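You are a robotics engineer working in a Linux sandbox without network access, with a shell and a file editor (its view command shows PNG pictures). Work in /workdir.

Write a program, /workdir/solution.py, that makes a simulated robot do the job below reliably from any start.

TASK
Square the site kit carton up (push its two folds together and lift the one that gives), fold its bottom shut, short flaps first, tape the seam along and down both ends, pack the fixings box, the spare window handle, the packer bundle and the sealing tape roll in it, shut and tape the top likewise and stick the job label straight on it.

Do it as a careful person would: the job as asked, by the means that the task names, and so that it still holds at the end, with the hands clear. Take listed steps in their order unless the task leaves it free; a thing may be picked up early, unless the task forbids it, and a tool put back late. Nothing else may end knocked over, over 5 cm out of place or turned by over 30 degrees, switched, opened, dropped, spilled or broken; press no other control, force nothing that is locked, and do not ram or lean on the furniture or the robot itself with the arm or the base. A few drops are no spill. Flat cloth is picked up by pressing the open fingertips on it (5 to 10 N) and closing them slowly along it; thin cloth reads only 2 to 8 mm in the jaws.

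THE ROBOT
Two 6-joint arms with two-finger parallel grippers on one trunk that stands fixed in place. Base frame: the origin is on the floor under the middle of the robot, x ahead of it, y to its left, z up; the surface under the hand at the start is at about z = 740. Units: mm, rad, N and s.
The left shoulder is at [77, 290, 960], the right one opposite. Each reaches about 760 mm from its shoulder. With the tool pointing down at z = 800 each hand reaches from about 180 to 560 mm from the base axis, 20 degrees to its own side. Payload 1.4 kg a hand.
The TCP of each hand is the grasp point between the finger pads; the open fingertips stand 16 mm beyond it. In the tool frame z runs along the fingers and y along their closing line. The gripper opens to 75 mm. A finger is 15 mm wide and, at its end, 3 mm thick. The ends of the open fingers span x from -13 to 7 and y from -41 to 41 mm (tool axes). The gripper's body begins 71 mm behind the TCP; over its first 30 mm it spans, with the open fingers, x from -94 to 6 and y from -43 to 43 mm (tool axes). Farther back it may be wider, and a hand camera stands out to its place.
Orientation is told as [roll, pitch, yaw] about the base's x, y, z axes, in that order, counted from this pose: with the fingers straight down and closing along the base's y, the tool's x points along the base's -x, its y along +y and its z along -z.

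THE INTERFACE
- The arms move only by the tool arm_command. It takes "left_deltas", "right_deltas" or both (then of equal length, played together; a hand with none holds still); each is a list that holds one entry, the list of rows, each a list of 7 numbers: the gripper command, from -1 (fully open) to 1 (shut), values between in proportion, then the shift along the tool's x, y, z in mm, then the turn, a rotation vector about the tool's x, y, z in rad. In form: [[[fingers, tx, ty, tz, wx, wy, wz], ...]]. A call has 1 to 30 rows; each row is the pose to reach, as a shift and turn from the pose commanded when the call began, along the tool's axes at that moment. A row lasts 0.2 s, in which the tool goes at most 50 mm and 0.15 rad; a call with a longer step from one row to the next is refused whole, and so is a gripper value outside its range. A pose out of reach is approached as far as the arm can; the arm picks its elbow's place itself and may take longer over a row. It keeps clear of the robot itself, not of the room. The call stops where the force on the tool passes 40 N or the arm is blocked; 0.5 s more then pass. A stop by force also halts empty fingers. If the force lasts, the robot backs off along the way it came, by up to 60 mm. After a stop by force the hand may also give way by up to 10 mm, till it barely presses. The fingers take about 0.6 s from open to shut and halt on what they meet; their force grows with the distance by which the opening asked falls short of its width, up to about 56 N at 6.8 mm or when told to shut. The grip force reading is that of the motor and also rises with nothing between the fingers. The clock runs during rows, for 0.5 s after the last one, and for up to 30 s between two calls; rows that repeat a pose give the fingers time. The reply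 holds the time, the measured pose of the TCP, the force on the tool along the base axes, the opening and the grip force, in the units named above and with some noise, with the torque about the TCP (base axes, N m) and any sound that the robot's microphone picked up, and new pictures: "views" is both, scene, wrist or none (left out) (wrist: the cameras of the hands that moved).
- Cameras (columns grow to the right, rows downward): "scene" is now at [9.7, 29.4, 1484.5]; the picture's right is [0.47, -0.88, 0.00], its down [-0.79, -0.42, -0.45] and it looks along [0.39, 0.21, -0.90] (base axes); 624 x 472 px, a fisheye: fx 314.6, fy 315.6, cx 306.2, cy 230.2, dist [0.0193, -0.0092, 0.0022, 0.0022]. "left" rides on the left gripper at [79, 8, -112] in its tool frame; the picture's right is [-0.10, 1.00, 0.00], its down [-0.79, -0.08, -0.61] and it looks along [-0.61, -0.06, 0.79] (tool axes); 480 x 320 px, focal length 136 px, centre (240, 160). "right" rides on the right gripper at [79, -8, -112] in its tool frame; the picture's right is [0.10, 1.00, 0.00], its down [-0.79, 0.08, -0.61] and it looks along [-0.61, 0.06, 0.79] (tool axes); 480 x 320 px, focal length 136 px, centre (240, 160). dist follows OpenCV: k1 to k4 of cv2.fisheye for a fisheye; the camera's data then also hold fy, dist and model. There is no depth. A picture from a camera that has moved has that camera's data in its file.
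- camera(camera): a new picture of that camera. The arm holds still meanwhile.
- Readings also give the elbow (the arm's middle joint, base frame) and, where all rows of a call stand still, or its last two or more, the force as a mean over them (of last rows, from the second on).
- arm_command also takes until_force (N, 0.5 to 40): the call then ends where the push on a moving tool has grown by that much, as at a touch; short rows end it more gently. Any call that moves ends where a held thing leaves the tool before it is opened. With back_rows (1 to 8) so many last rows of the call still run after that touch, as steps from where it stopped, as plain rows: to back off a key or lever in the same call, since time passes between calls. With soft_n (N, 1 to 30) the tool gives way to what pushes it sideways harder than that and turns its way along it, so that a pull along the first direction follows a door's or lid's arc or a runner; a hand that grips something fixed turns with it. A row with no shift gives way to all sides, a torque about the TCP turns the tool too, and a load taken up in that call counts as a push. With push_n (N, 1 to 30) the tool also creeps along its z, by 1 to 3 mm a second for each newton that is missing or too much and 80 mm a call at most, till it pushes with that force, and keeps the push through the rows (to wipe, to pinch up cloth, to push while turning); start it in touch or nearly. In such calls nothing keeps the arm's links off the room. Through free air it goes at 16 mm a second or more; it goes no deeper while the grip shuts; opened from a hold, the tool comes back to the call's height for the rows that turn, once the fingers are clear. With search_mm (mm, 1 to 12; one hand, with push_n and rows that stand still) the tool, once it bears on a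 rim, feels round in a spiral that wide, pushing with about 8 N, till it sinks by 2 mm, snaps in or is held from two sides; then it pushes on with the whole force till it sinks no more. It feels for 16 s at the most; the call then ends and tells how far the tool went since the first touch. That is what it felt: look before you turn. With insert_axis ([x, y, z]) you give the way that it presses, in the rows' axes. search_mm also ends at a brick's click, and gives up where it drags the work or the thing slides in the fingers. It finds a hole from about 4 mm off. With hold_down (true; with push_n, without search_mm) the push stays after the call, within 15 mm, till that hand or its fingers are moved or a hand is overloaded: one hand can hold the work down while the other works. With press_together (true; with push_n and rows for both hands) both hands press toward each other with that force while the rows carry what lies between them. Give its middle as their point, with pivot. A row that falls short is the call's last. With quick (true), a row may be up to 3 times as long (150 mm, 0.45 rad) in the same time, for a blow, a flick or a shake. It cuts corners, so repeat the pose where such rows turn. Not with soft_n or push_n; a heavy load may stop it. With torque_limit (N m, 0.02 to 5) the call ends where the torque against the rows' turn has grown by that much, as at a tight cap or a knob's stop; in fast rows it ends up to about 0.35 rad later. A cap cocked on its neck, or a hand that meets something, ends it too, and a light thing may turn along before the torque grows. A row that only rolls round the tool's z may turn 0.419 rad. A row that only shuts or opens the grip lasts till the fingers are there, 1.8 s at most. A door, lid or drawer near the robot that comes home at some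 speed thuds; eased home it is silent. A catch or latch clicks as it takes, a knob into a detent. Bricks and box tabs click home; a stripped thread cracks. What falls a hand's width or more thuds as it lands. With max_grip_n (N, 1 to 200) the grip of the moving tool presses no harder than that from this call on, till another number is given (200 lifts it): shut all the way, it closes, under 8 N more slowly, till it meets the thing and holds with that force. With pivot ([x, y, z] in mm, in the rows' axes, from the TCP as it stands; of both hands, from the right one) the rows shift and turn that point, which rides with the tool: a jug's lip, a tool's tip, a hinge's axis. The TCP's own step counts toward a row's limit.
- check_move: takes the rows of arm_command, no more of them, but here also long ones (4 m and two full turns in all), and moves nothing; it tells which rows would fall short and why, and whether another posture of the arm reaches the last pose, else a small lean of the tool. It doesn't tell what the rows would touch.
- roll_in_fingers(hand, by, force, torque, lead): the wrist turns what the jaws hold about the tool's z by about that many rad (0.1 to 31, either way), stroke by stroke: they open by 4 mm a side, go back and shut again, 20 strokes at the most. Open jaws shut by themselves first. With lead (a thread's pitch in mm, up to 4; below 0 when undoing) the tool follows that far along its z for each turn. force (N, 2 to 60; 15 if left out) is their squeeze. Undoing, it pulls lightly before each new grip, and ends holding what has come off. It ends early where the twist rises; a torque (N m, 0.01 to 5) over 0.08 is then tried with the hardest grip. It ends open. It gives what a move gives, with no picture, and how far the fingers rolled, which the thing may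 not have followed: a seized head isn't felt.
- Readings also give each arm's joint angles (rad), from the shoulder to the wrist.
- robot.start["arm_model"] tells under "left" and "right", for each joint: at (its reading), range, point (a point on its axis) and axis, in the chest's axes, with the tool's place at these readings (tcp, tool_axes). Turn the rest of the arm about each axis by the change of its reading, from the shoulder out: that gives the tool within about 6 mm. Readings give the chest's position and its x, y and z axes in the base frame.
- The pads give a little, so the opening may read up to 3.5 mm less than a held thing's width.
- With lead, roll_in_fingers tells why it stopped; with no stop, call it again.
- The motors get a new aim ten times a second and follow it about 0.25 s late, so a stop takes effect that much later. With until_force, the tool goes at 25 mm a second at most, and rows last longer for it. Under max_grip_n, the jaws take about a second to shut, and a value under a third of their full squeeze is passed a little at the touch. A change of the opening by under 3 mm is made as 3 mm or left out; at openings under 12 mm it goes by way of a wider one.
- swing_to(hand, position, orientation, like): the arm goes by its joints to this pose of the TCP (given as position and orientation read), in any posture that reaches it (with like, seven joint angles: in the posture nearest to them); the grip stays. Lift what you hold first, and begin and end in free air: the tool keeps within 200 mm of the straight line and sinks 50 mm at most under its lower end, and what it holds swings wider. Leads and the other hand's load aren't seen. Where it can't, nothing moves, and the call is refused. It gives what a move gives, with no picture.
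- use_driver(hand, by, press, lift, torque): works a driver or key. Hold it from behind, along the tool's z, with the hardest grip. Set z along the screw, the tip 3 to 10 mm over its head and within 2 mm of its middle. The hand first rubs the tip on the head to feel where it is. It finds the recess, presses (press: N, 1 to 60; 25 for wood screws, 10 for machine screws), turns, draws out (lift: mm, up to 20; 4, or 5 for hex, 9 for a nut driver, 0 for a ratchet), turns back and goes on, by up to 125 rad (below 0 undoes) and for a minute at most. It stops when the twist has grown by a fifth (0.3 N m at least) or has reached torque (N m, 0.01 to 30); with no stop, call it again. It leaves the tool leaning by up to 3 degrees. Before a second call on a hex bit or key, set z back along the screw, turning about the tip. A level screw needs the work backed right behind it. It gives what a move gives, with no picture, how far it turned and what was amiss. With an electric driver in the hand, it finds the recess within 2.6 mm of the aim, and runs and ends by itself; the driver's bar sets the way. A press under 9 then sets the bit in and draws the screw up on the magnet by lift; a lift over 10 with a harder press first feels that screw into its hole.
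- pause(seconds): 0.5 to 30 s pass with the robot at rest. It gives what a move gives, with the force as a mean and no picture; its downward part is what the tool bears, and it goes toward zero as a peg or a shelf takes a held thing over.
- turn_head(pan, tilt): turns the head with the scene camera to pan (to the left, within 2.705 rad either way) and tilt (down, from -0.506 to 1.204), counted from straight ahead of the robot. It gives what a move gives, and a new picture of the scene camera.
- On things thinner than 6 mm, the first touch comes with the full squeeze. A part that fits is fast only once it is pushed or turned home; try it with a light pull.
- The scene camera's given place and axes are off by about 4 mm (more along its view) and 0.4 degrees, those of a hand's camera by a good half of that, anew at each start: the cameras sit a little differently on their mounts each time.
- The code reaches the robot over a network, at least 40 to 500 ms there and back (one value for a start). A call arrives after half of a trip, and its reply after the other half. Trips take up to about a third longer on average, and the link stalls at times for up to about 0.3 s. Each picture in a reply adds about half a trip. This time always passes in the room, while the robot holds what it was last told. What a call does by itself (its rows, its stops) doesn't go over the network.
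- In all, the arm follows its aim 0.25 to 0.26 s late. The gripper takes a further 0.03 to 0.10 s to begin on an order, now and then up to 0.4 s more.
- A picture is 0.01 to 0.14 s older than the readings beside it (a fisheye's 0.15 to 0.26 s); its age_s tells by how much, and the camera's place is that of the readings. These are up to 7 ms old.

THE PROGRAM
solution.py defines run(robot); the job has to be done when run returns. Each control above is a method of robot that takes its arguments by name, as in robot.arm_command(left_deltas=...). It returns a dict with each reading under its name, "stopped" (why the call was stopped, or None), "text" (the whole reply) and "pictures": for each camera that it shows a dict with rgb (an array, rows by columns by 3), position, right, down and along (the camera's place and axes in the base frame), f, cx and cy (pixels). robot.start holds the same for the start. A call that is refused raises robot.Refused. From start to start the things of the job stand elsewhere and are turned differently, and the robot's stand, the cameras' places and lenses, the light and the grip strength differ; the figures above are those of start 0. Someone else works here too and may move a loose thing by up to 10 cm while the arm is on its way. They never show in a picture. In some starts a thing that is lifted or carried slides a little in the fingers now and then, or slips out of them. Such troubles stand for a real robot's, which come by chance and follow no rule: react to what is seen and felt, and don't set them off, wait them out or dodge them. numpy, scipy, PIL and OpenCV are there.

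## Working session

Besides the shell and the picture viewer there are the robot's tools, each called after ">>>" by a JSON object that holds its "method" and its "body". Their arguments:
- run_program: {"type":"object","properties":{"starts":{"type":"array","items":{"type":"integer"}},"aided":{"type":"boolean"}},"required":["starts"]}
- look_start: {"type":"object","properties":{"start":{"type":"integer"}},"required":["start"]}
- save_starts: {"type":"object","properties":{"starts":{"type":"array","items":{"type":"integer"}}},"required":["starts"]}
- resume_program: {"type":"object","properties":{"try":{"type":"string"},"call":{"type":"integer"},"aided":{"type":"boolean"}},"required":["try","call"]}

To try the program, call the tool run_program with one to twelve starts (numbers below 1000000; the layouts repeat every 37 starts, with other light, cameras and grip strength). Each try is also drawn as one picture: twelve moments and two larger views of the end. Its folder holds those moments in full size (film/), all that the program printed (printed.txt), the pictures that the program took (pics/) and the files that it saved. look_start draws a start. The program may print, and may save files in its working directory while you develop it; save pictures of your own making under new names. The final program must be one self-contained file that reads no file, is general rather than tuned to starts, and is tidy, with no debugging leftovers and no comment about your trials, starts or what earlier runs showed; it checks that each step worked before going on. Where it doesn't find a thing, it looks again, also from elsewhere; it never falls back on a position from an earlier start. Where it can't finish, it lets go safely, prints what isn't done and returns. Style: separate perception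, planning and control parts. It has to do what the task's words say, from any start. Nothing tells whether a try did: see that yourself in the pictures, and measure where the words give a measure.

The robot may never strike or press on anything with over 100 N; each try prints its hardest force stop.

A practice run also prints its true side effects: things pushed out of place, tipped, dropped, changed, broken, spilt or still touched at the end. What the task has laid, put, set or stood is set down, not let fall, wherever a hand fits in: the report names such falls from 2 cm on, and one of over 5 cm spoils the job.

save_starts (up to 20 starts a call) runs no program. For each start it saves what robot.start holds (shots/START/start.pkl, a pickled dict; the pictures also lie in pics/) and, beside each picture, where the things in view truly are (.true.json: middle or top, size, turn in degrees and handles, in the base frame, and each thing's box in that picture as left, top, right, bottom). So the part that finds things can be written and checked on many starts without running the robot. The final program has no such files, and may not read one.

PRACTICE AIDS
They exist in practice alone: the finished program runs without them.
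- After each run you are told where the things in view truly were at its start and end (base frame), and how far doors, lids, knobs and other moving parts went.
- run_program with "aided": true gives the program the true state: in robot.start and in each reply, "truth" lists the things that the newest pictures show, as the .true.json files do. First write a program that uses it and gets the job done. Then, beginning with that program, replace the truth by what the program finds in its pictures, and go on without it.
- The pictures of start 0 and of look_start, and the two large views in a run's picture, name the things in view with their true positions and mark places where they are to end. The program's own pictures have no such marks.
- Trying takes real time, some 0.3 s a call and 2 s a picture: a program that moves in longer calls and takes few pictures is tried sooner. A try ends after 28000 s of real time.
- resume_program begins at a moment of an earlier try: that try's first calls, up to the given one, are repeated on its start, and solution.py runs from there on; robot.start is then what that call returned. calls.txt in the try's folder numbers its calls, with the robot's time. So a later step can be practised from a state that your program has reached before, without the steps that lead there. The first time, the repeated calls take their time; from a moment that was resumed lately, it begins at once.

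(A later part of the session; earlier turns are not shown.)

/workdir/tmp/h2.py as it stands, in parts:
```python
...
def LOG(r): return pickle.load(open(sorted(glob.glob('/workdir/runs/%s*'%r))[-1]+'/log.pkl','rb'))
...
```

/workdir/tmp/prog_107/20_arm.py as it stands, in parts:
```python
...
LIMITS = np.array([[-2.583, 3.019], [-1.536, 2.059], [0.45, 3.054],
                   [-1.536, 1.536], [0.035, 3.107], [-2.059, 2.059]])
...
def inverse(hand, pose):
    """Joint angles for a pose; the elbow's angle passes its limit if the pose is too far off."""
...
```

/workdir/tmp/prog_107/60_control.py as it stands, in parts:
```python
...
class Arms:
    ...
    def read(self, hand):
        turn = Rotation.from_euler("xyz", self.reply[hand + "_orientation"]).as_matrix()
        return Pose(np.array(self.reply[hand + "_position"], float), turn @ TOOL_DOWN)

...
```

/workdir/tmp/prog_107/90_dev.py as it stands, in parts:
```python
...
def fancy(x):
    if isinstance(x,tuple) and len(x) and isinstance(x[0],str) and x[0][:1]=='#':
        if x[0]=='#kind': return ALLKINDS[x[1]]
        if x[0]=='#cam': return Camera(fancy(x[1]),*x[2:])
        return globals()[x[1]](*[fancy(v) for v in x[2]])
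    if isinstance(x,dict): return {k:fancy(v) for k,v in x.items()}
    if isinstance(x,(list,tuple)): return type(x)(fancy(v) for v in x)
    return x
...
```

View /workdir/runs/108_start778/film.png

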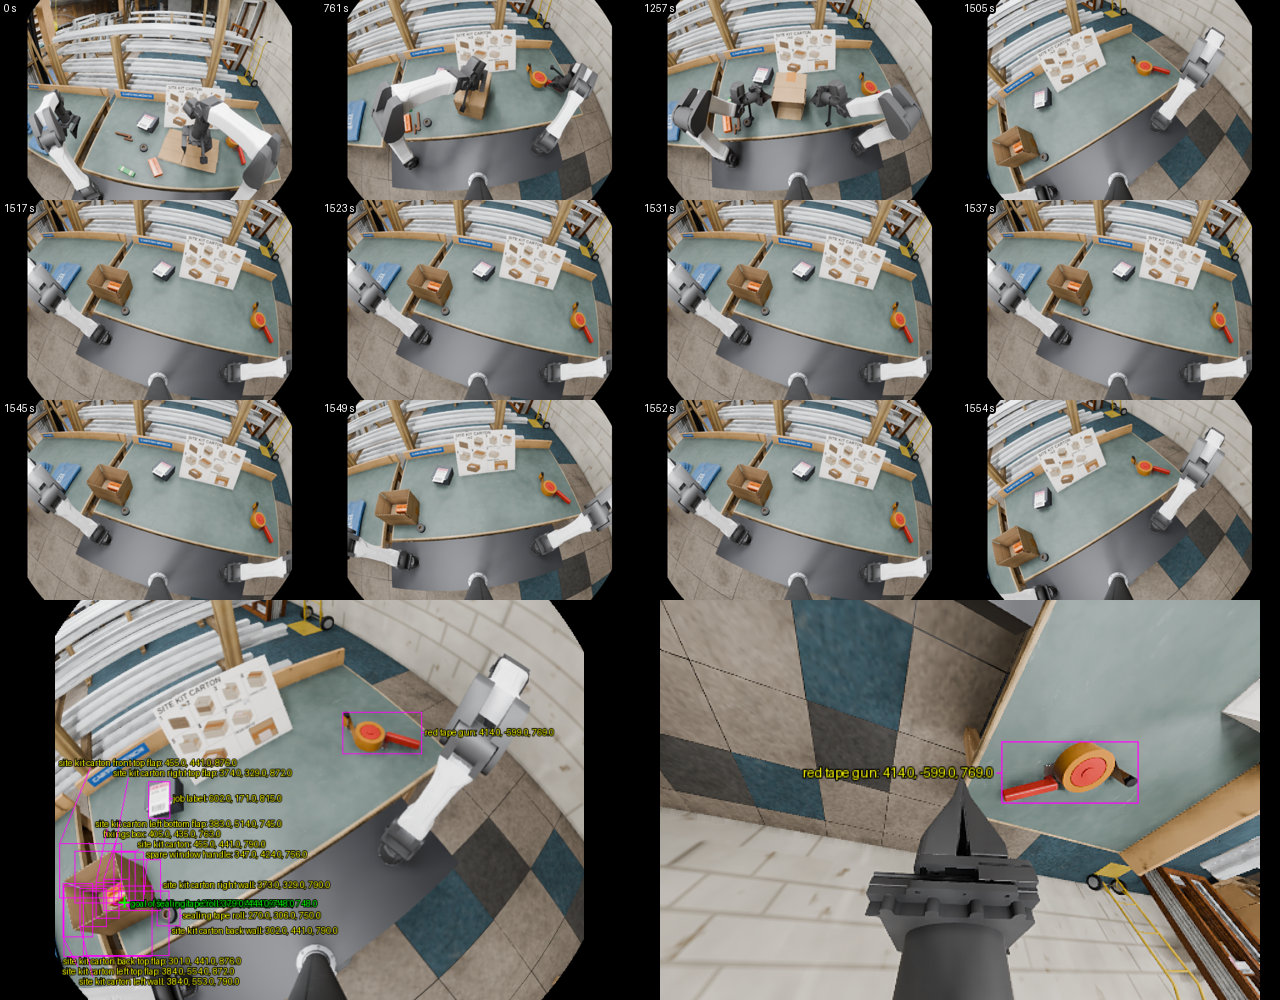

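```bash
cd /workdir && cat > tmp/a778.py <<'E'
exec(open('/workdir/tmp/h3.py').read())
for c in LOG('108_start778')['calls']:
    if 660<=c['n']<=680:
        r=c['reply']; print(c['n'],c['name'],np.array(r['left_position']),np.array(r['left_orientation']),r['left_opening'],np.array(r['left_joint angles']),c['stack'][1:6])
E
python3 tmp/a778.py; cat prog/60_control.py
```

```text
660 arm_command [ 426.3    9.7 1030.8] [ 0.4 -1.  -0.6] 28.2 [0.9 0.2 0.  1.7 0.4 2.2 0.2] ['move:2227', 'travel:2309', 'put_in:3197', 'pack:3218', 'attempt:3304']
662 arm_command [431.7   3.7 977.6] [ 0.4 -0.7 -0.6] 28.2 [0.8 0.4 0.  1.5 0.6 2.1 0.2] ['move:2227', 'settle:2248', 'lower:2430', 'set_down:2448', 'put_in:3199']
663 arm_command [431.6   3.3 977. ] [ 0.4 -0.7 -0.6] 28.2 [0.8 0.4 0.  1.5 0.6 2.1 0.2] ['move:2227', 'settle:2248', 'lower:2430', 'set_down:2448', 'put_in:3199']
664 arm_command [431.6   3.3 976.8] [ 0.4 -0.7 -0.6] 28.2 [0.8 0.4 0.  1.5 0.6 2.1 0.2] ['move:2227', 'settle:2248', 'lower:2430', 'set_down:2448', 'put_in:3199']
665 arm_command [437.5  -2.1 806.9] [ 0.4 -0.7 -0.6] 28.2 [0.8 0.7 0.  1.8 0.  2.1 0.2] ['move:2227', 'settle:2248', 'lower:2432', 'set_down:2448', 'put_in:3199']
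666 arm_command [436.6  -1.  805.5] [ 0.4 -0.7 -0.6] 28.2 [0.8 0.7 0.  1.8 0.  2.1 0.2] ['move:2227', 'settle:2248', 'lower:2432', 'set_down:2448', 'put_in:3199']
667 arm_command [433.3   1.9 792.4] [ 0.4 -0.7 -0.6] 28.2 [ 0.8  0.7  0.   1.8 -0.   2.1  0.2] ['move:2227', 'settle:2248', 'lower:2435', 'set_down:2448', 'put_in:3199']
668 arm_command [432.8   1.4 791.2] [ 0.4 -0.7 -0.6] 28.2 [ 0.8  0.7  0.   1.8 -0.   2.1  0.2] ['move:2227', 'settle:2248', 'lower:2435', 'set_down:2448', 'put_in:3199']
669 arm_command [433.1   0.3 788.8] [ 0.4 -0.7 -0.6] 28.2 [ 0.8  0.7  0.   1.8 -0.   2.1  0.2] ['move:2227', 'settle:2248', 'lower:2435', 'set_down:2448', 'put_in:3199']
670 arm_command [435.   -0.1 791.4] [ 0.4 -0.7 -0.6] 36.3 [ 0.8  0.7  0.   1.8 -0.   2.1  0.2] ['fingers:2288', 'let_go:2468', 'set_down:2455', 'put_in:3199', 'pack:3218']
671 arm_command [433.9   1.  788.4] [ 0.4 -0.8 -0.6] 36.3 [ 0.9  0.7  0.   1.9 -0.2  2.2  0.2] ['move:2227', 'relax:2277', 'withdraw:3013', 'attempt:3303', 'run:3389']
672 pause [433.7   1.1 788.1] [ 0.4 -0.8 -0.6] 36.3 [ 0.9  0.7  0.   1.9 -0.2  2.2  0.2] ['withdraw:3015', 'attempt:3303', 'run:3389', '<module>:74', '_run_code:88']
673 arm_command [397.7   3.2 836.3] [ 0.4 -0.9 -0.6] 36.3 [ 0.9  0.5  0.   2.1 -0.3  2.3  0.3] ['move:2227', 'back_off:2283', 'withdraw:3026', 'attempt:3303', 'run:3389']
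674 swing_to [398.2   3.6 835.9] [ 0.4 -0.9 -0.6] 36.3 [ 0.9  0.5  0.   2.1 -0.3  2.3  0.2] ['travel:2298', 'rest:2326', 'withdraw:3030', 'attempt:3303', 'run:3389']
675 arm_command [ 106.5  584.5 1009. ] [ 0.1 -0.   1.3] 36.3 [-1.4  0.2  0.   1.5  1.4  1.6 -0.1] ['move:2227', 'travel:2309', 'rest:2326', 'withdraw:3030', 'attempt:3303']
677 turn_head [ 106.4  584.7 1009.2] [ 0.1 -0.   1.3] 36.3 [-1.4  0.2  0.   1.5  1.4  1.6 -0.1] ['tries:2826', 'seek:2836', 'find_again:2905', 'look:2881', 'pack:3210']
679 turn_head [ 106.4  584.8 1009.4] [ 0.1 -0.   1.3] 36.3 [-1.4  0.2  0.   1.5  1.4  1.6 -0.1] ['tries:2826', 'seek:2836', 'find_again:2905', 'look:2881', 'pack:3210']
# --------------------------------------------------------------------------------------
# Control
# --------------------------------------------------------------------------------------

Load = namedtuple("Load", "weight centre balls")  # what a hand carries, in its tool's axes
NOTHING = Load(0.0, np.zeros(3), np.zeros((0, 4)))
Shortfall = namedtuple("Shortfall", "row why mm rad")
MOST_LAG = 61.0


def expect(holds, complaint):
    if not holds:
        raise Trouble(complaint)


def paced(start, goal, step, turn):
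    """Rows that take the hands from some poses to others, in steps and turns no longer than these."""
    count = math.ceil(max(max(np.linalg.norm(goal[hand].p - start[hand].p) / step,
                              np.linalg.norm(turn_between(start[hand].R, goal[hand].R)) / turn, 1)
                          for hand in goal))
    return [{hand: blend(start[hand], goal[hand], n / count) for hand in goal} for n in range(1, count + 1)]


def shortfalls(reply):
    found = {hand: re.search(r"row (\d+): ([^;]*); short by ([\d.]+) mm and ([\d.]+) rad", str(reply[key]))
             for hand in SIDE for key in reply if f"{hand} hand out of reach" in key}
    return {hand: Shortfall(int(match[1]), match[2], float(match[3]), float(match[4]))
            for hand, match in found.items() if match}


def stopped_at(start, goal, short):
    """Where a hand is left on its way from one row to the next."""
    whole = np.linalg.norm(goal.p - start.p) + 200 * np.linalg.norm(turn_between(start.R, goal.R))
    return blend(goal, start, min(1.0, (short.mm + 200 * short.rad) / max(whole, 1.0)))


class Arms:
    """Moves the hands to true poses, making up for their errors and for their softness."""

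    def __init__(self, robot):
        self.robot = robot
        self.reply = robot.start
        self.calibration = {hand: Calibration.of(np.zeros(15)) for hand in SIDE}
        self.told = {hand: self.read(hand) for hand in SIDE}
        self.asked = {hand: min(self.opening(hand), WIDE_OPEN) for hand in SIDE}
        self.load = dict.fromkeys(SIDE, NOTHING)
        self.trim = {hand: np.zeros(3) for hand in SIDE}
        self.unsure = set(SIDE)  # hands whose commanded pose is not known exactly
        self.heard = ""

    def read(self, hand):
        turn = Rotation.from_euler("xyz", self.reply[hand + "_orientation"]).as_matrix()
        return Pose(np.array(self.reply[hand + "_position"], float), turn @ TOOL_DOWN)

    def opening(self, hand):
        return float(self.reply[hand + "_opening"])

    def squeeze(self, hand):
        return float(self.reply[hand + "_gripper_force"])

    def joints(self, hand):
        return inverse(hand, self.read(hand))

    def pose(self, hand):
        return self.calibration[hand].tool(hand, self.joints(hand))

    def tip(self, hand):
        return point(self.pose(hand), *FINGERTIP)

    def on_tool(self, hand):
        return np.vstack([self.load[hand].balls, hand_balls(max(self.opening(hand), 0.0))])

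    def balls(self, hand):
        return arm_balls(hand, inverse(hand, self.pose(hand)), self.on_tool(hand))

    def sag(self, hand, pose):
        weight, centre, _ = self.load[hand]
        return give(hand, inverse(hand, pose), point(pose, *centre)) @ (weight * UP)

    def bend(self, hand):
        """How far each joint is from where it is told to be, beyond its sag, in dead bands."""
        return (inverse(hand, self.told[hand]) - self.joints(hand) - self.sag(hand, self.pose(hand))) * 1000 / FRICTION

    def order(self, hand, aim):
        """The pose to command for an aim. If it lay too far off, the arm would count as blocked."""
        q = self.calibration[hand].readings(hand, Pose(aim.pose.p + self.trim[hand], aim.pose.R))
        bend = give(hand, inverse(hand, aim.pose), aim.point) @ aim.force
        lag = np.linalg.norm(forward(hand, q + bend).p - forward(hand, q).p)
        bend *= min(1.0, (45 + 4.2 * np.linalg.norm(aim.force)) / max(lag, 1.0))
        return forward(hand, within_limits(q + self.sag(hand, aim.pose) + bend))

    def row(self, hand, pose):
        p, R = self.told[hand]
        return [1 - 2 * self.asked[hand] / WIDE_OPEN, *(R.T @ (pose.p - p)).tolist(),
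                *turn_between(R, pose.R).tolist()]

    def play(self, rows, **options):
        """A row that falls short ends its call. If that is by little, the rest are played on."""
        while rows:
            rows = [dict(self.told), *(row for last, goal in zip([self.told, *rows], rows)
                                       for row in paced(last, goal, 48.0, 0.145))]
            self.reply = self.robot.arm_command(**options, **{
                hand + "_deltas": [[self.row(hand, row[hand]) for row in rows[1:31]]] for hand in rows[1]})
            self.heard += " " + str(self.reply.get("heard") or "")
            if self.reply["stopped"]:
                self.told, self.unsure = {hand: self.read(hand) for hand in SIDE}, set(SIDE)
                raise Trouble(self.reply["stopped"])
            shorts = shortfalls(self.reply)
            last = min((short.row for short in shorts.values()), default=len(rows[1:31]))
            self.told.update(rows[last])
            for hand, short in shorts.items():
                note('short',hand,short)
                self.told[hand] = stopped_at(rows[last - 1][hand], rows[last][hand], short)
                self.unsure.add(hand)
            for hand, short in shorts.items():
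                expect(short.mm < 20 and short.rad < 0.1, f"the {hand} hand falls short ({short.why})")
            rows = rows[last + 1:]

    def move(self, step=20.0, turn=0.1, stay=0, **paths):
        """Takes each hand through its list of aims, in straight lines and in step with the other."""
        last, rows = self.told, []
        for k in range(max(len(path) for path in paths.values())):
            goal = {hand: self.order(hand, path[min(k, len(path) - 1)]) for hand, path in paths.items()}
            rows += [{hand: reachable(hand, pose) for hand, pose in row.items()}
                     for row in paced(last, goal, step, turn)]
            last = goal
        self.play(rows + rows[-1:] * stay)

    def reached(self, hand, aim):
        """Where the point of the tool is that the aim is about."""
        return point(self.pose(hand), *aim.pose.R.T @ (aim.point - aim.pose.p))

    def strain_toward(self, hand, aim):
        """Goes to an aim, but upward only while the hand keeps up, or it would count as blocked."""
        goal = self.order(hand, aim)
        for row in paced(self.told, {hand: goal}, 5.0, 0.05):
            spare = max(self.told[hand].p[2], self.read(hand).p[2] + MOST_LAG) - row[hand].p[2]
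            self.play([{hand: reachable(hand, raised(row[hand], min(spare, 0.0)))}])
        self.trim[hand][2] += self.told[hand].p[2] - goal.p[2]

    def settle(self, hand, aim, tries=4, tolerance=1.5, against=None, step=6.0, tethered=False):
        """Goes to an aim and trims out what friction leaves, but not along the way it pushes."""
        against = unit(aim.force) if aim.force.any() else against
        for _ in range(tries):
            if tethered:
                self.strain_toward(hand, aim)
            else:
                self.move(step, 0.05, 1, **{hand: [aim]})
            miss = aim.point - self.reached(hand, aim)
            if against is not None:
                miss -= (miss @ against) * against
            if np.linalg.norm(miss) < tolerance:
                break
            self.trim[hand] = np.clip(self.trim[hand] + np.clip(0.6 * miss, -6, 6), -25, 25)
        return self.reached(hand, aim)

    def feel(self, hand, aim, way, far, step=4.0):
        """Steps from an aim along a way until the tool, once under way, no longer follows.
        Gives where that is."""
        last, gains = self.reached(hand, aim), []
        for distance in np.arange(8, far + 20, step):
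            here = self.settle(hand, aim.shifted(distance * way), 1, 0.0, way)
            gains.append((here - last) @ way / step)
            if max(gains[-2:]) < 0.3 and max(gains) > 0.6:
                return here
            last = here
        raise Trouble(f"the {hand} hand feels nothing where it should")

    def wait(self, seconds):
        self.reply = self.robot.pause(seconds=seconds)

    def relax(self):
        """Stops pushing, unless a stop has seen to that."""
        self.trim = {hand: np.zeros(3) for hand in SIDE}
        if not self.reply["stopped"]:
            with contextlib.suppress(Trouble):
                self.move(8.0, **{hand: [Aim(self.pose(hand))] for hand in SIDE})

    def back_off(self, hand):
        """Draws a hand back along its fingers and a little up, as far as it can go."""
        p, R = self.pose(hand)
        with contextlib.suppress(Trouble):
            self.move(8.0, **{hand: [Aim(Pose(p + up * UP - back * R[:, 2], R)) for up, back in ((15, 5), (20, 45))]})

    def fingers(self, force=200.0, **openings):
        if any(abs(self.asked[hand] - opening) > 1 for hand, opening in openings.items()):
            self.asked.update(openings)
            self.play([{hand: self.told[hand] for hand in openings}] * 7, max_grip_n=force)

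    def travel(self, hand, goal, boxes):
        """Goes by the joints to a pose, keeping clear of the boxes and of the other arm."""
        room = functools.partial(leeways, hand, on_tool=self.on_tool(hand), boxes=boxes,
                                 other_arm=self.balls(OTHER[hand]), load=self.load[hand])
        self.trim[hand] = np.zeros(3)
        if hand in self.unsure or np.abs(self.bend(hand)).max() > 3.5:
            note('resync',hand,self.bend(hand))
            with contextlib.suppress(self.robot.Refused):
                self.swing(hand, self.pose(hand))
        here = within_limits(inverse(hand, self.pose(hand)))
        ways = (route(hand, here, within_limits(inverse(hand, goal)), room, margin) for margin in (30.0, 18.0, 10.0))
        way = next(filter(None, ways), None)
        expect(way, f"the {hand} hand finds no free way")
        path = []
        for q in way:
            count = int(np.abs(q - here).max() / 0.11) + 2
            shares = [*np.linspace(0, 1, count + 1)[1:-1], 1 - 0.4 / count, 1]
            path += [Aim(forward(hand, here + (q - here) * share)) for share in shares]
            here = q
        self.move(25.0 if self.load[hand].weight else 45.0, 0.14, 1, **{hand: path})

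    def swing(self, hand, goal):
        """Lets the robot find the way, which also makes the commanded pose known exactly."""
        pose = self.order(hand, Aim(goal))
        self.reply = self.robot.swing_to(
            hand=hand, position=pose.p.tolist(), like=np.insert(inverse(hand, pose), 2, 0.0).tolist(),
            orientation=Rotation.from_matrix(pose.R @ TOOL_DOWN).as_euler("xyz").tolist())
        self.told[hand] = pose
        self.unsure.discard(hand)

    def at_rest(self, hand):
        return np.linalg.norm(self.pose(hand).p - resting(hand).p) < 40

    def rest(self, boxes, hands=tuple(SIDE)):
        for hand in hands:
            if not self.at_rest(hand):
                self.travel(hand, resting(hand), boxes)


class Eyes:
    """Takes pictures, with the cameras' places set right."""

    AHEAD = -0.12

    def __init__(self, robot, arms):
        self.robot, self.arms = robot, arms
        self.tints, self.pan, self.head_error, self.bench = {}, None, BASE, None

    def take(self, name):
        data = self.robot.camera(camera=name)["pictures"][name]
        camera = Camera.of(data)
        balls = np.vstack([self.arms.balls(hand) for hand in SIDE])
        given = camera.pose
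        if name in SIDE:
            camera.pose = compose(compose(self.arms.pose(name), seen_from(self.arms.read(name), given)),
                                  self.arms.calibration[name].mount)
        away = np.linalg.norm(balls[:, :3] - camera.pose.p, axis=1) > balls[:, 3] + 60
        picture = Picture(data["rgb"], camera, balls[away], self.tints.get(name), self.bench)
        self.tints[name] = picture.tint
        return picture, given

    def wrist(self, hand):
        return self.take(hand)[0]

    def sighting(self, hand):
        picture, given = self.take(hand)
        return picture, self.arms.joints(hand), seen_from(self.arms.read(hand), given)

    def head(self, pan=AHEAD):
        if pan != self.pan:
            self.robot.turn_head(pan=pan, tilt=1.05)
            self.pan = pan
        picture, given = self.take("scene")
        picture.camera = picture.camera.at(compose(given, self.head_error))
        return picture

    def find_bench(self):
        """Finds the bench, and by it the head camera's error."""
        self.head_error, self.bench = BASE, None
        for pan in (self.AHEAD, -0.5, 0.3):
            picture = self.head(pan)
            given = picture.camera.pose
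            bench, fit = fit_bench(picture)
            if fits(fit):
                self.head_error, self.bench = seen_from(given, picture.camera.pose), bench
                return bench
        raise Trouble("the bench is not seen")
```

```bash
cd /workdir && awk '/== 5 fold/,/== 6 tape/' runs/108_start784/notes.txt | cut -c1-150
```

```text
#339 == 5 fold the bottom long flaps cpu 4.03 clock 821.40
#342 find carton 0 [417.2 -38.6 -17.9] [88.  88.  52.3 53. ] 1.00 0.88 167 0
#342 look [('leaf', [860.0, -264.0, 0.0]), ('cart', [417.0, -39.0, -18.0]), ('tape', [583.0, -627.0, -9.0]), ('labe', [661.0, 29.0, 2.0]), ('fixi', [3
#343 taped 0.29 0.00 [88.  88.  52.3 53. ]
#344 find carton 0 [417.2 -38.6 -17.9] [88.  88.  52.  52.8] 1.00 0.89 167 0
#344 find tape gun 0 [ 582.6 -627.3   -9.1] [] 1.00 0.83 90 0
#344 look [('leaf', [860.0, -264.0, 0.0]), ('cart', [417.0, -39.0, -18.0]), ('tape', [583.0, -627.0, -9.0]), ('labe', [661.0, 29.0, 3.0]), ('fixi', [3
#347 confirm tape gun right [9.1 5.7 0.4] 0.62 113
#355 grip tape gun 21.80 [-0.9  1.  -4. ]
#363 set 21.80 [-6.9  0.5  1.2]
#367 find carton 0 [417.1 -38.5 -17.9] [88.  88.  51.7 52.8] 1.00 0.88 169 0
#367 find tape gun 0 [ 401.  -629.7   32.9] [] 1.00 0.70 110 0
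#367 look [('leaf', [860.0, -264.0, 0.0]), ('cart', [417.0, -38.0, -18.0]), ('labe', [661.0, 29.0, 2.0]), ('fixi', [373.0, 368.0, 6.0]), ('pack', [498
#368 find carton 0 [417.  -38.5 -17.9] [88.  88.  51.5 52.8] 1.00 0.88 169 0
#368 look [('leaf', [860.0, -264.0, 0.0]), ('cart', [417.0, -39.0, -18.0]), ('labe', [661.0, 29.0, 2.0]), ('fixi', [373.0, 368.0, 6.0]), ('pack', [498
#371 confirm tape gun right [8.3 5.6 1.5] 0.78 127
#378 grip tape gun 21.80 [ 0.9 -0.6 -0.5]
#383 confirm carton [ 8.4 -2.9  0.4] [88.  88.  51.4 52.8] 0.88 109
#385 follow {'left': [-10.0, 8.0, -5.0]}
#386 find carton 0 [428.  -41.9 -17.8] [90. 90. 90. 90.] 1.00 0.83 75 -1
#386 slid [11.1 -3.3  0.1]
#391 tape [  80.  -132.5  -40.    85. ] [0. 0. 0.] miss [2.  2.  1.9] 
#400 felt [0. 1. 0.] 6.01
#401 tape [  80.  -127.5  -40.    85. ] [0. 0. 0.] miss [-3.9 -1.8 -3.2] 
#402 tape [  80.  -127.5   30.    85. ] [0. 0. 0.] miss [-0.1 -1.5  7. ] 
#405 tape [85.  0. 20. 85.] [0. 0. 0.] miss [ 0.3  0.8 -1.5] 
#410 felt [-0. -0. -1.] 3.77
#411 tape [85.  0. 15. 85.] [0. 0. 0.] miss [ -4.5  -1.6 -15. ] 
#412 tape [150.5   0.   15.   85. ] [0. 0. 0.] miss [-4.1 -0.7  4.6] 
#415 tape [150.5   0.  -67.   88. ] [0. 0. 0.] miss [ 1.6 -0.4  0. ] 
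#424 felt [-1. -0. -0.] 8.06
#425 tape [125.5   0.  -67.   88. ] [-2. -0. -0.] miss [-1.6  0.1  2.7] 
#426 tape [125.5   0.  -67.   88. ] [-4.5 -0.  -0. ] miss [-4.6 -0.3  3.5] 
#427 tape [125.5   0.  -67.   88. ] [-7. -0. -0.] miss [-7.7  0.9  3.4] 
#428 tape [125.5   0.  -57.   88. ] [-7. -0. -0.] miss [-8.7  0.3 -6.2] 
#429 tape [125.5   0.  -50.   88. ] [-7. -0. -0.] miss [-9.3 -0.3 -4.5] rip
#430 tape [125.5   0.  -40.   88. ] [-7. -0. -0.] miss [-9.2 -0.7 -0.7] rip
#431 tape [125.5   0.  -32.   88. ] [-7. -0. -0.] miss [-9.2 -0.6 -0.8] 
#432 tape [125.5   0.  -25.   88. ] [-7. -0. -0.] miss [-9.1 -0.9  1.6] rip
#433 tape [125.5   0.  -20.   88. ] [-7. -0. -0.] miss [-9.1 -0.9  0. ] 
#434 tape [125.5   0.  -20.   88. ] [-3. -0. -0.] miss [-5.2 -1.8  3. ] 
#443 tape [129.5   0.    4.   86. ] [0. 0. 0.] miss [-6.9  1.7 -4.7] 
#451 tape [103.5   0.    4.   85. ] [0. 0. 0.] miss [0.7 0.9 2.5] 
#452 tape [103.5   0.    0.   85. ] [-0.1  0.  -2. ] miss [-0.1  1.5  3.7] 
#453 tape [103.5   0.    0.   85. ] [-0.2  0.  -4. ] miss [0.2 0.7 2.5] rip
#454 tape [103.5   0.    0.   85. ] [-0.3  0.  -5.5] miss [0.3 0.4 2. ] 
#455 tape [103.5   0.    0.   85. ] [-0.4  0.  -7. ] miss [0.2 0.5 1.7] 
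#456 tape [89.5  0.   0.  84. ] [-0. -0. -7.] miss [13.1  0.5  1.5] 
#457 tape [75.5  0.   0.  83.2] [-0. -0. -7.] miss [11.  -0.6  0.7] 
#458 follow {'left': [-0.0, -3.0, -5.0]}
#460 follow {'left': [-0.0, 0.0, 2.0]}
#461 follow {'left': [-2.0, 8.0, -5.0]}
#462 find carton 0 [419.8 -42.2 -17.8] [90.  90.  90.  90.1] 1.00 0.73 117 1
#462 slid [-8.3 -0.3 -0. ]
#463 tape [55.5  0.   0.  77.1] [-0. -0. -7.] miss [-6.6 -1.2 -1. ] rip
#464 tape [30.5  0.   0.  69.4] [-0. -0. -7.] miss [-8.  -3.8 -2.2] rip
#465 tape [ 5.5  0.   0.  61.7] [-0. -0. -7.] miss [-2.8 -3.8 -3.8] rip, rip
#466 tape [-19.5   0.    0.   53.9] [-0. -0. -7.] miss [-1.7 -4.6 -4.5] rip
#467 tape [-44.5   0.    0.   46.2] [-0. -0. -7.] miss [-1.8 -4.1 -5.2] rip
#468 tape [-69.5   0.    0.   43. ] [-0. -0. -7.] miss [-2.8 -3.3 -5.2] rip
#469 tape [-83.5   0.    0.   43. ] [-0. -0. -7.] miss [-1.2  0.2 -5.2] 
#470 tape [-92.5   0.    0.   43. ] [-0. -0. -7.] miss [ 1.4  0.3 -5. ] rip
#471 tape [-99.5   0.    0.   43. ] [-0. -0. -7.] miss [-19.1 -10.9 -37.3] 
#474 tape [-145.5    0.   -32.3   43. ] [0. 0. 0.] miss [-4.1 11.7  3.4] 
#483 felt [1. 0. 0.] 13.23
#484 tape [-125.5    0.   -33.3   43. ] [1.5 0.  0. ] miss [-0.2 -1.3 -0.6] 
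#485 tape [-125.5    0.   -33.3   43. ] [3. 0. 0.] miss [ 1.1 -2.7  0.3] 
#486 tape [-125.5    0.   -33.3   43. ] [5. 0. 0.] miss [ 2.8 -4.5  1.3] rip
#487 tape [-125.5    0.   -35.    43. ] [5. 0. 0.] miss [ 3.1 -2.6  1.4] 
#488 tape [-125.5    0.   -44.    43. ] [5. 0. 0.] miss [3.3 1.6 5.1] 
#489 tape [-125.5    0.   -46.    43. ] [6. 0. 0.] miss [3.7 2.1 4.3] 
#490 tape [-125.5    0.   -48.    43. ] [7. 0. 0.] miss [11.5 -3.5  3.1] 
#491 tape [-125.5    0.   -50.    43. ] [8. 0. 0.] miss [11.8 -2.9 -0.8] rip
#492 tape [-125.5    0.   -54.    43. ] [8. 0. 0.] miss [12.4 -1.6  0.5] 
#493 tape [-125.5    0.   -62.    43. ] [8. 0. 0.] miss [12.3 -0.1  0.5] 
#494 tape [-125.5    0.   -64.    43. ] [9. 0. 0.] miss [13.2  0.1  0.7] 
#495 tape [-125.5    0.   -66.    43. ] [10.  0.  0.] miss [20.5 -5.   2.5] 
#496 tape [-125.5    0.   -68.    43. ] [11.  0.  0.] miss [29.9 -8.8  1.6] 
#497 tape [-125.5    0.   -60.    48. ] [5. 0. 0.] miss [ 27.2  -7.3 -15.3] 
#498 tape [-125.5    0.   -60.    53. ] [5. 0. 0.] miss [ 25.2  -1.5 -12.4] snap
#499 tape [-125.5    0.   -60.    53. ] [2. 0. 0.] miss [22.7  5.5 -3.3] 
#500 tape [-125.5    0.   -60.    53. ] [0. 0. 0.] miss [ 9.4 10.3 -3.4] 
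#501 tape [-155.5    0.   -50.    50. ] [0. 0. 0.] miss [-1.9  6.1 -2.6] 
#502 tape [-155.5  -70.   -50.    50. ] [0. 0. 0.] miss [-2.3  7.6  9.9] 
#503 follow {'left': [-1.0, 0.0, -11.0]}
#516 set 21.80 [-1.8  1.5 -0.1]
#520 find carton 0 [440.8 -50.2  -9.6] [90.  90.  90.  89.7] 1.00 0.81 155 1
#520 find carton 0 [443.8 -50.8  -9.6] [88.  88.  51.3 52.6] 1.00 0.79 213 -1
#520 look [('leaf', [860.0, -264.0, 0.0]), ('cart', [441.0, -50.0, -10.0]), ('labe', [660.0, 29.0, 2.0]), ('fixi', [373.0, 368.0, 6.0]), ('pack', [498
#521 taped 1.00 1.00 [90.  90.  90.  89.7]
#521 == 6 tape the bottom cpu 4.71 clock 1132.70
```

```bash
cd /workdir && cat tmp/tails.py; python3 tmp/tails.py 108; cat > tmp/a778.py <<'E'
exec(open('/workdir/tmp/h3.py').read())
np.set_printoptions(precision=3)
for c in LOG('108_start778')['calls']:
    if 664<=c['n']<=674:
        r=c['reply']; t=fancy(c['told'])['left']; print(c['n'],np.array(r['left_orientation']),np.array(r['left_joint angles']),'told before',inverse('left',t),[(k,v) for k,v in r.items() if 'reach' in k])
print(LIMITS if 'LIMITS' in globals() else [k for k in globals() if 'LIM' in k or 'RANGE' in k])
E
python3 tmp/a778.py; sed -n '/^def within_limits/,/^def give/p' prog/20_arm.py; grep -n "def reachable" -A14 prog/*.py
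```

```text
exec(open('/workdir/tmp/h3.py').read())
import os,re
def tail(pic,thing):
    """on end: the wall on top."""
    f=thing.frame; top=2*TO_END
    xs=np.arange(-100,100,1.0)
    rows=np.array([[point(f,x,y,top) for y in (-10,0,10,-48,48)] for x in xs])
    rgb=sample(pic.rgb/pic.tint,pic.camera.project(rows)); pale=rgb[...,2]/(rgb[...,0]+1e-3)
    return xs,pale[:,:3].mean(1)/pale[:,3:].mean(1)
if __name__=='__main__':
    ims=[]
    for d in sorted(sum((glob.glob('/workdir/runs/%s_*'%r) for r in sys.argv[1:]),[])):
        r=os.path.basename(d)
        try: P=PICS(r)
        except Exception: continue
        es=[e for e in P if e['cam']=='scene' and fancy(e['things']).get('carton') and fancy(e['things'])['carton'].kind is ON_END]
        if not es: continue
        e=es[min(1,len(es)-1)]; t=fancy(e['things'])['carton']; pic=P3(e)
        t=refine([pic],t,[],10.,10.)[0]
        im=rect({'rgb':e['rgb']},(t.spot.x,t.spot.y),t.spot.yaw,TABLE+2*TO_END,220,170,mm=1.0,cam=pic.camera,grid=10)
        ims.append(text(np.ascontiguousarray(im),r[-3:]))
    save(ims,7)
664 [ 0.412 -0.735 -0.616] [0.843 0.391 0.    1.52  0.588 2.128 0.197] told before [0.841 0.402 1.511 0.589 2.126 0.201] []
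665 [ 0.41  -0.735 -0.609] [0.843 0.668 0.    1.82  0.01  2.129 0.202] told before [0.841 0.404 1.515 0.583 2.125 0.2  ] []
666 [ 0.41  -0.733 -0.611] [0.843 0.668 0.    1.827 0.009 2.129 0.202] told before [ 0.84   0.68   1.823 -0.001  2.125  0.2  ] []
667 [ 0.413 -0.717 -0.614] [ 0.843  0.693  0.     1.841 -0.016  2.128  0.202] told before [ 0.841  0.675  1.832 -0.005  2.126  0.201] []
668 [ 0.414 -0.718 -0.618] [ 0.843  0.696  0.     1.841 -0.019  2.126  0.201] told before [ 0.842  0.713  1.847 -0.03   2.117  0.204] []
669 [ 0.414 -0.71  -0.618] [ 0.845  0.707  0.     1.833 -0.014  2.124  0.201] told before [ 0.842  0.73   1.844 -0.007  2.105  0.206] []
670 [ 0.421 -0.721 -0.62 ] [ 0.845  0.703  0.     1.831 -0.019  2.133  0.201] told before [0.841 0.752 1.843 0.024 2.087 0.209] [('left hand out of reach, approached as far as the arm can', "row 1 (row 1: the arm can't take that pose from this posture; short by 0.0 mm and 0.105 rad)")]
671 [ 0.426 -0.815 -0.614] [ 0.855  0.689  0.     1.936 -0.201  2.164  0.199] told before [0.841 0.752 1.843 0.024 2.087 0.209] []
672 [ 0.426 -0.815 -0.614] [ 0.855  0.689  0.     1.936 -0.201  2.164  0.199] told before [ 0.845  0.7    1.83  -0.024  2.136  0.198] []
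673 [ 0.433 -0.923 -0.611] [ 0.937  0.483  0.     2.119 -0.251  2.251  0.251] told before [ 0.845  0.7    1.83  -0.024  2.136  0.198] []
674 [ 0.435 -0.925 -0.613] [ 0.935  0.483  0.     2.121 -0.255  2.251  0.25 ] told before [ 0.918  0.491  2.008 -0.042  2.202  0.259] []
[[-2.583  3.019]
 [-1.536  2.059]
 [ 0.45   3.054]
 [-1.536  1.536]
 [ 0.035  3.107]
 [-2.059  2.059]]
def within_limits(q):
    """An elbow that is too straight is bent in such a way that the hand only draws back."""
    bend = max(LIMITS[2, 0] + 0.015 - max(q[2], STRAIGHT), 0.0)
    return np.clip(q - bend / 2 * np.array([0, 1, 0, 1, 0, 0]), LIMITS[:, 0] + 0.015, LIMITS[:, 1] - 0.015)


def reachable(hand, pose):
    """The pose itself, or a near one that keeps inside the joints' limits."""
    q = inverse(hand, pose)
    return pose if joint_margin(q) > 0.01 else forward(hand, within_limits(q))


def give(hand, q, at):
prog/20_arm.py:99:def reachable(hand, pose):
prog/20_arm.py-100-    """The pose itself, or a near one that keeps inside the joints' limits."""
prog/20_arm.py-101-    q = inverse(hand, pose)
prog/20_arm.py-102-    return pose if joint_margin(q) > 0.01 else forward(hand, within_limits(q))
prog/20_arm.py-103-
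prog/20_arm.py-104-
prog/20_arm.py-105-def give(hand, q, at):
prog/20_arm.py-106-    """How far each joint gives way, per newton along each axis, when the tool pushes at a point."""
prog/20_arm.py-107-    _, points, axes = chain(hand, q)
prog/20_arm.py-108-    return np.cross(axes, at - points) / 1000 / STIFFNESS[:, None]
prog/20_arm.py-109-
prog/20_arm.py-110-
prog/20_arm.py-111-def droop(hand, q, weight, centre):
prog/20_arm.py-112-    """How far the tool sinks under a weight that acts at a point in its axes."""
prog/20_arm.py-113-    pose = forward(hand, q)
```

View /workdir/tmp/m.png

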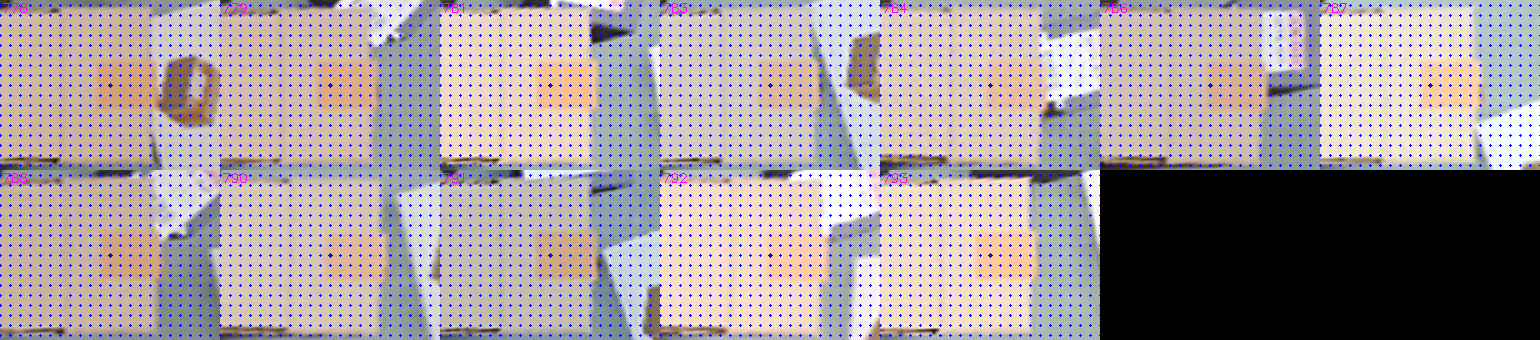

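```bash
cd /workdir && for s in 784 786 787 790; do echo $s; awk '/== 13 fold/,/== 14 tape/' runs/108_start$s/notes.txt | grep -E "tape \[-125.5 +0\. +-[45]" | cut -c1-110; done; sed -n '/^def leeways/,/^def merit/p' prog/50_plan.py | head -90
```

```text
784
#911 tape [-125.5    0.   -44.    43. ] [5. 0. 0.] miss [3.1 3.  5. ] 
#912 tape [-125.5    0.   -54.    43. ] [5. 0. 0.] miss [2.7 2.7 3.9] rip
#913 tape [-125.5    0.   -55.    43. ] [5. 0. 0.] miss [2.8 2.5 1.9] 
#914 tape [-125.5    0.   -53.    48. ] [5. 0. 0.] miss [ 2.7  2.6 -3.9] snap, rip, snap, rip
#915 tape [-125.5    0.   -53.    53. ] [5. 0. 0.] miss [ 1.1  2.2 -2.1] snap
#916 tape [-125.5    0.   -53.    53. ] [2. 0. 0.] miss [-0.7  0.8 -1.9] 
#917 tape [-125.5    0.   -53.    53. ] [0. 0. 0.] miss [-2.2 -3.9 -6.6] 
786
#815 tape [-125.5    0.   -44.    43. ] [5. 0. 0.] miss [2.7 2.5 3.3] 
#816 tape [-125.5    0.   -54.    43. ] [5. 0. 0.] miss [2.6 2.2 1. ] rip
#817 tape [-125.5    0.   -55.    43. ] [5. 0. 0.] miss [2.6 1.3 1.1] 
#818 tape [-125.5    0.   -53.    48. ] [5. 0. 0.] miss [ 2.4 -1.3 -4.2] snap, rip
#819 tape [-125.5    0.   -53.    53. ] [5. 0. 0.] miss [ 0.9  0.1 -3.5] snap
#820 tape [-125.5    0.   -53.    53. ] [2. 0. 0.] miss [-0.6  0.3 -3.4] 
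#821 tape [-125.5    0.   -53.    53. ] [0. 0. 0.] miss [-2.1 -2.3 -3.3] 
787
#861 tape [-125.5    0.   -44.    43. ] [5. 0. 0.] miss [2.4 2.  2.3] 
#862 tape [-125.5    0.   -54.    43. ] [5. 0. 0.] miss [2.1 1.6 1.2] rip
#863 tape [-125.5    0.   -55.    43. ] [5. 0. 0.] miss [2.2 1.3 1. ] 
#864 tape [-125.5    0.   -53.    48. ] [5. 0. 0.] miss [ 2.5 -1.2 -3.4] snap, rip
#865 tape [-125.5    0.   -53.    53. ] [5. 0. 0.] miss [ 1.3  0.4 -3.1] snap
#866 tape [-125.5    0.   -53.    53. ] [2. 0. 0.] miss [-0.5  0.5 -3. ] 
#867 tape [-125.5    0.   -53.    53. ] [0. 0. 0.] miss [-2.  -2.3 -4.8] 
790
#796 tape [-125.5    0.   -44.    43. ] [5. 0. 0.] miss [2.9 2.1 2. ] 
#797 tape [-125.5    0.   -54.    43. ] [5. 0. 0.] miss [2.6 2.3 1.6] rip
#798 tape [-125.5    0.   -55.    43. ] [5. 0. 0.] miss [2.6 1.9 0.7] 
#799 tape [-125.5    0.   -53.    48. ] [5. 0. 0.] miss [ 2.6 -1.1 -4.5] snap, rip, snap, rip
#800 tape [-125.5    0.   -53.    53. ] [5. 0. 0.] miss [ 0.4 -0.6 -4.2] snap
#801 tape [-125.5    0.   -53.    53. ] [2. 0. 0.] miss [-1.5 -0.6 -3.9] 
#802 tape [-125.5    0.   -53.    53. ] [0. 0. 0.] miss [-3.  -3.5 -5.8] 
def leeways(hand, q, on_tool, boxes, other_arm, load):
    """All that an arm on its way has to keep above zero. A load is kept low, and out of postures
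    in which it would weigh the hand down too far."""
    balls = arm_balls(hand, q, on_tool)
    gaps = [gap_to_boxes(balls, boxes), gap_to_body(hand, balls), gap_between_balls(balls, other_arm),
            wrist_reach(hand, q) - 60]
    if load.weight:
        gaps += [80 - droop(hand, q, load.weight, load.centre), TABLE + 470 - forward(hand, q).p[2]]
    return np.array(gaps)


def route(hand, start, goal, room, margin):
    """Joint angles to pass through from start to goal with so much room to spare, or None."""
    ends = [(q, room(q) - 3) for q in (start, goal)]

    def free(a, b):
        count = int(np.abs(b - a).max() / 0.05) + 2
        for t in sorted(np.linspace(0, 1, count), key=lambda t: abs(t - 0.5)):
            q = a + (b - a) * t
            near_ends = np.minimum(*(gaps + 40 * np.abs(q - end).max() for end, gaps in ends))
            if np.any(room(q) < np.minimum(margin, near_ends)):
                return False
        return True

    def drawn_back(q, up, back):
        p, R = forward(hand, q)
        return np.clip(inverse(hand, Pose(p + up * UP - back * R[:, 2], R)), *(LIMITS + (0.05, -0.05)).T)

    def tightened(way):
        for _ in range(40):
            shares = np.sort(chance.uniform(0, len(way) - 1, 2))
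            (first, a), (last, b) = ((int(t), way[int(t)] + (way[int(t) + 1] - way[int(t)]) * (t % 1)) for t in shares)
            if first < last and free(a, b):
                way = way[:first + 1] + [a, b] + way[last + 1:]
        kept = [way[0]]
        for q, after in itertools.pairwise(way[1:]):
            kept += [] if free(kept[-1], after) else [q]
        return kept[1:] + [goal]

    if free(start, goal):
        return [goal]
    trees = [[[end]] for end in (start, goal)]
    for tree, end in zip(trees, (start, goal)):
        for up, back in ((50, 0), (0, 50), (120, 0), (60, 80), (170, 20), (210, 40)):
            if free(end, drawn_back(end, up, back)):
                tree.append([end, drawn_back(end, up, back)])
    for out, home in sorted(itertools.product(*trees),
                            key=lambda pair: max(forward(hand, way[-1]).p[2] for way in pair)):
        if free(out[-1], home[-1]):
            return out[1:] + home[::-1]
    chance = np.random.default_rng(0)
    for n in range(800):
        grown, other = trees[n % 2], trees[1 - n % 2]
        q = start + (goal - start) * chance.random() + chance.normal(size=6) * (0.25 + n / 1200)
        way = min(grown, key=lambda way: np.linalg.norm(way[-1] - q))
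        q = way[-1] + (q - way[-1]) * chance.choice((0.15, 0.4, 1, 1))
        if joint_margin(q) > 0.05 and free(way[-1], q):
            grown.append(way + [q])
            for back in sorted(other, key=lambda way: np.linalg.norm(way[-1] - q))[:3]:
                if free(q, back[-1]):
                    out, home = (grown[-1], back) if n % 2 == 0 else (back, grown[-1])
                    return tightened(out + home[::-1])
    return None


def viewpoints(hand):
    """Poses above the bench, in postures like those of the work, for calibrating a hand."""
    s = SIDE[hand]
    return [Pose(np.array([x, y * s, z]), about_z(yaw * s) @ about_y(-pitch) @ about_x(-lean * s)
                 @ TOOL_DOWN @ about_z(roll * s))
            for x, y, z, yaw, pitch, lean, roll in ((370, 330, 930, -70, 0, 0, 0),
                                                    (330, 150, 940, -10, -10, 0, 0),
                                                    (420, 60, 930, 10, 10, 45, -15),
                                                    (500, 130, 920, -20, 40, 0, -80),
                                                    (470, 200, 920, -10, 35, 0, 85))]


SHUT_HAND = hand_balls(0.0)


def merit(paths, boxes=(), on_tool=SHUT_HAND, room=25.0):
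```

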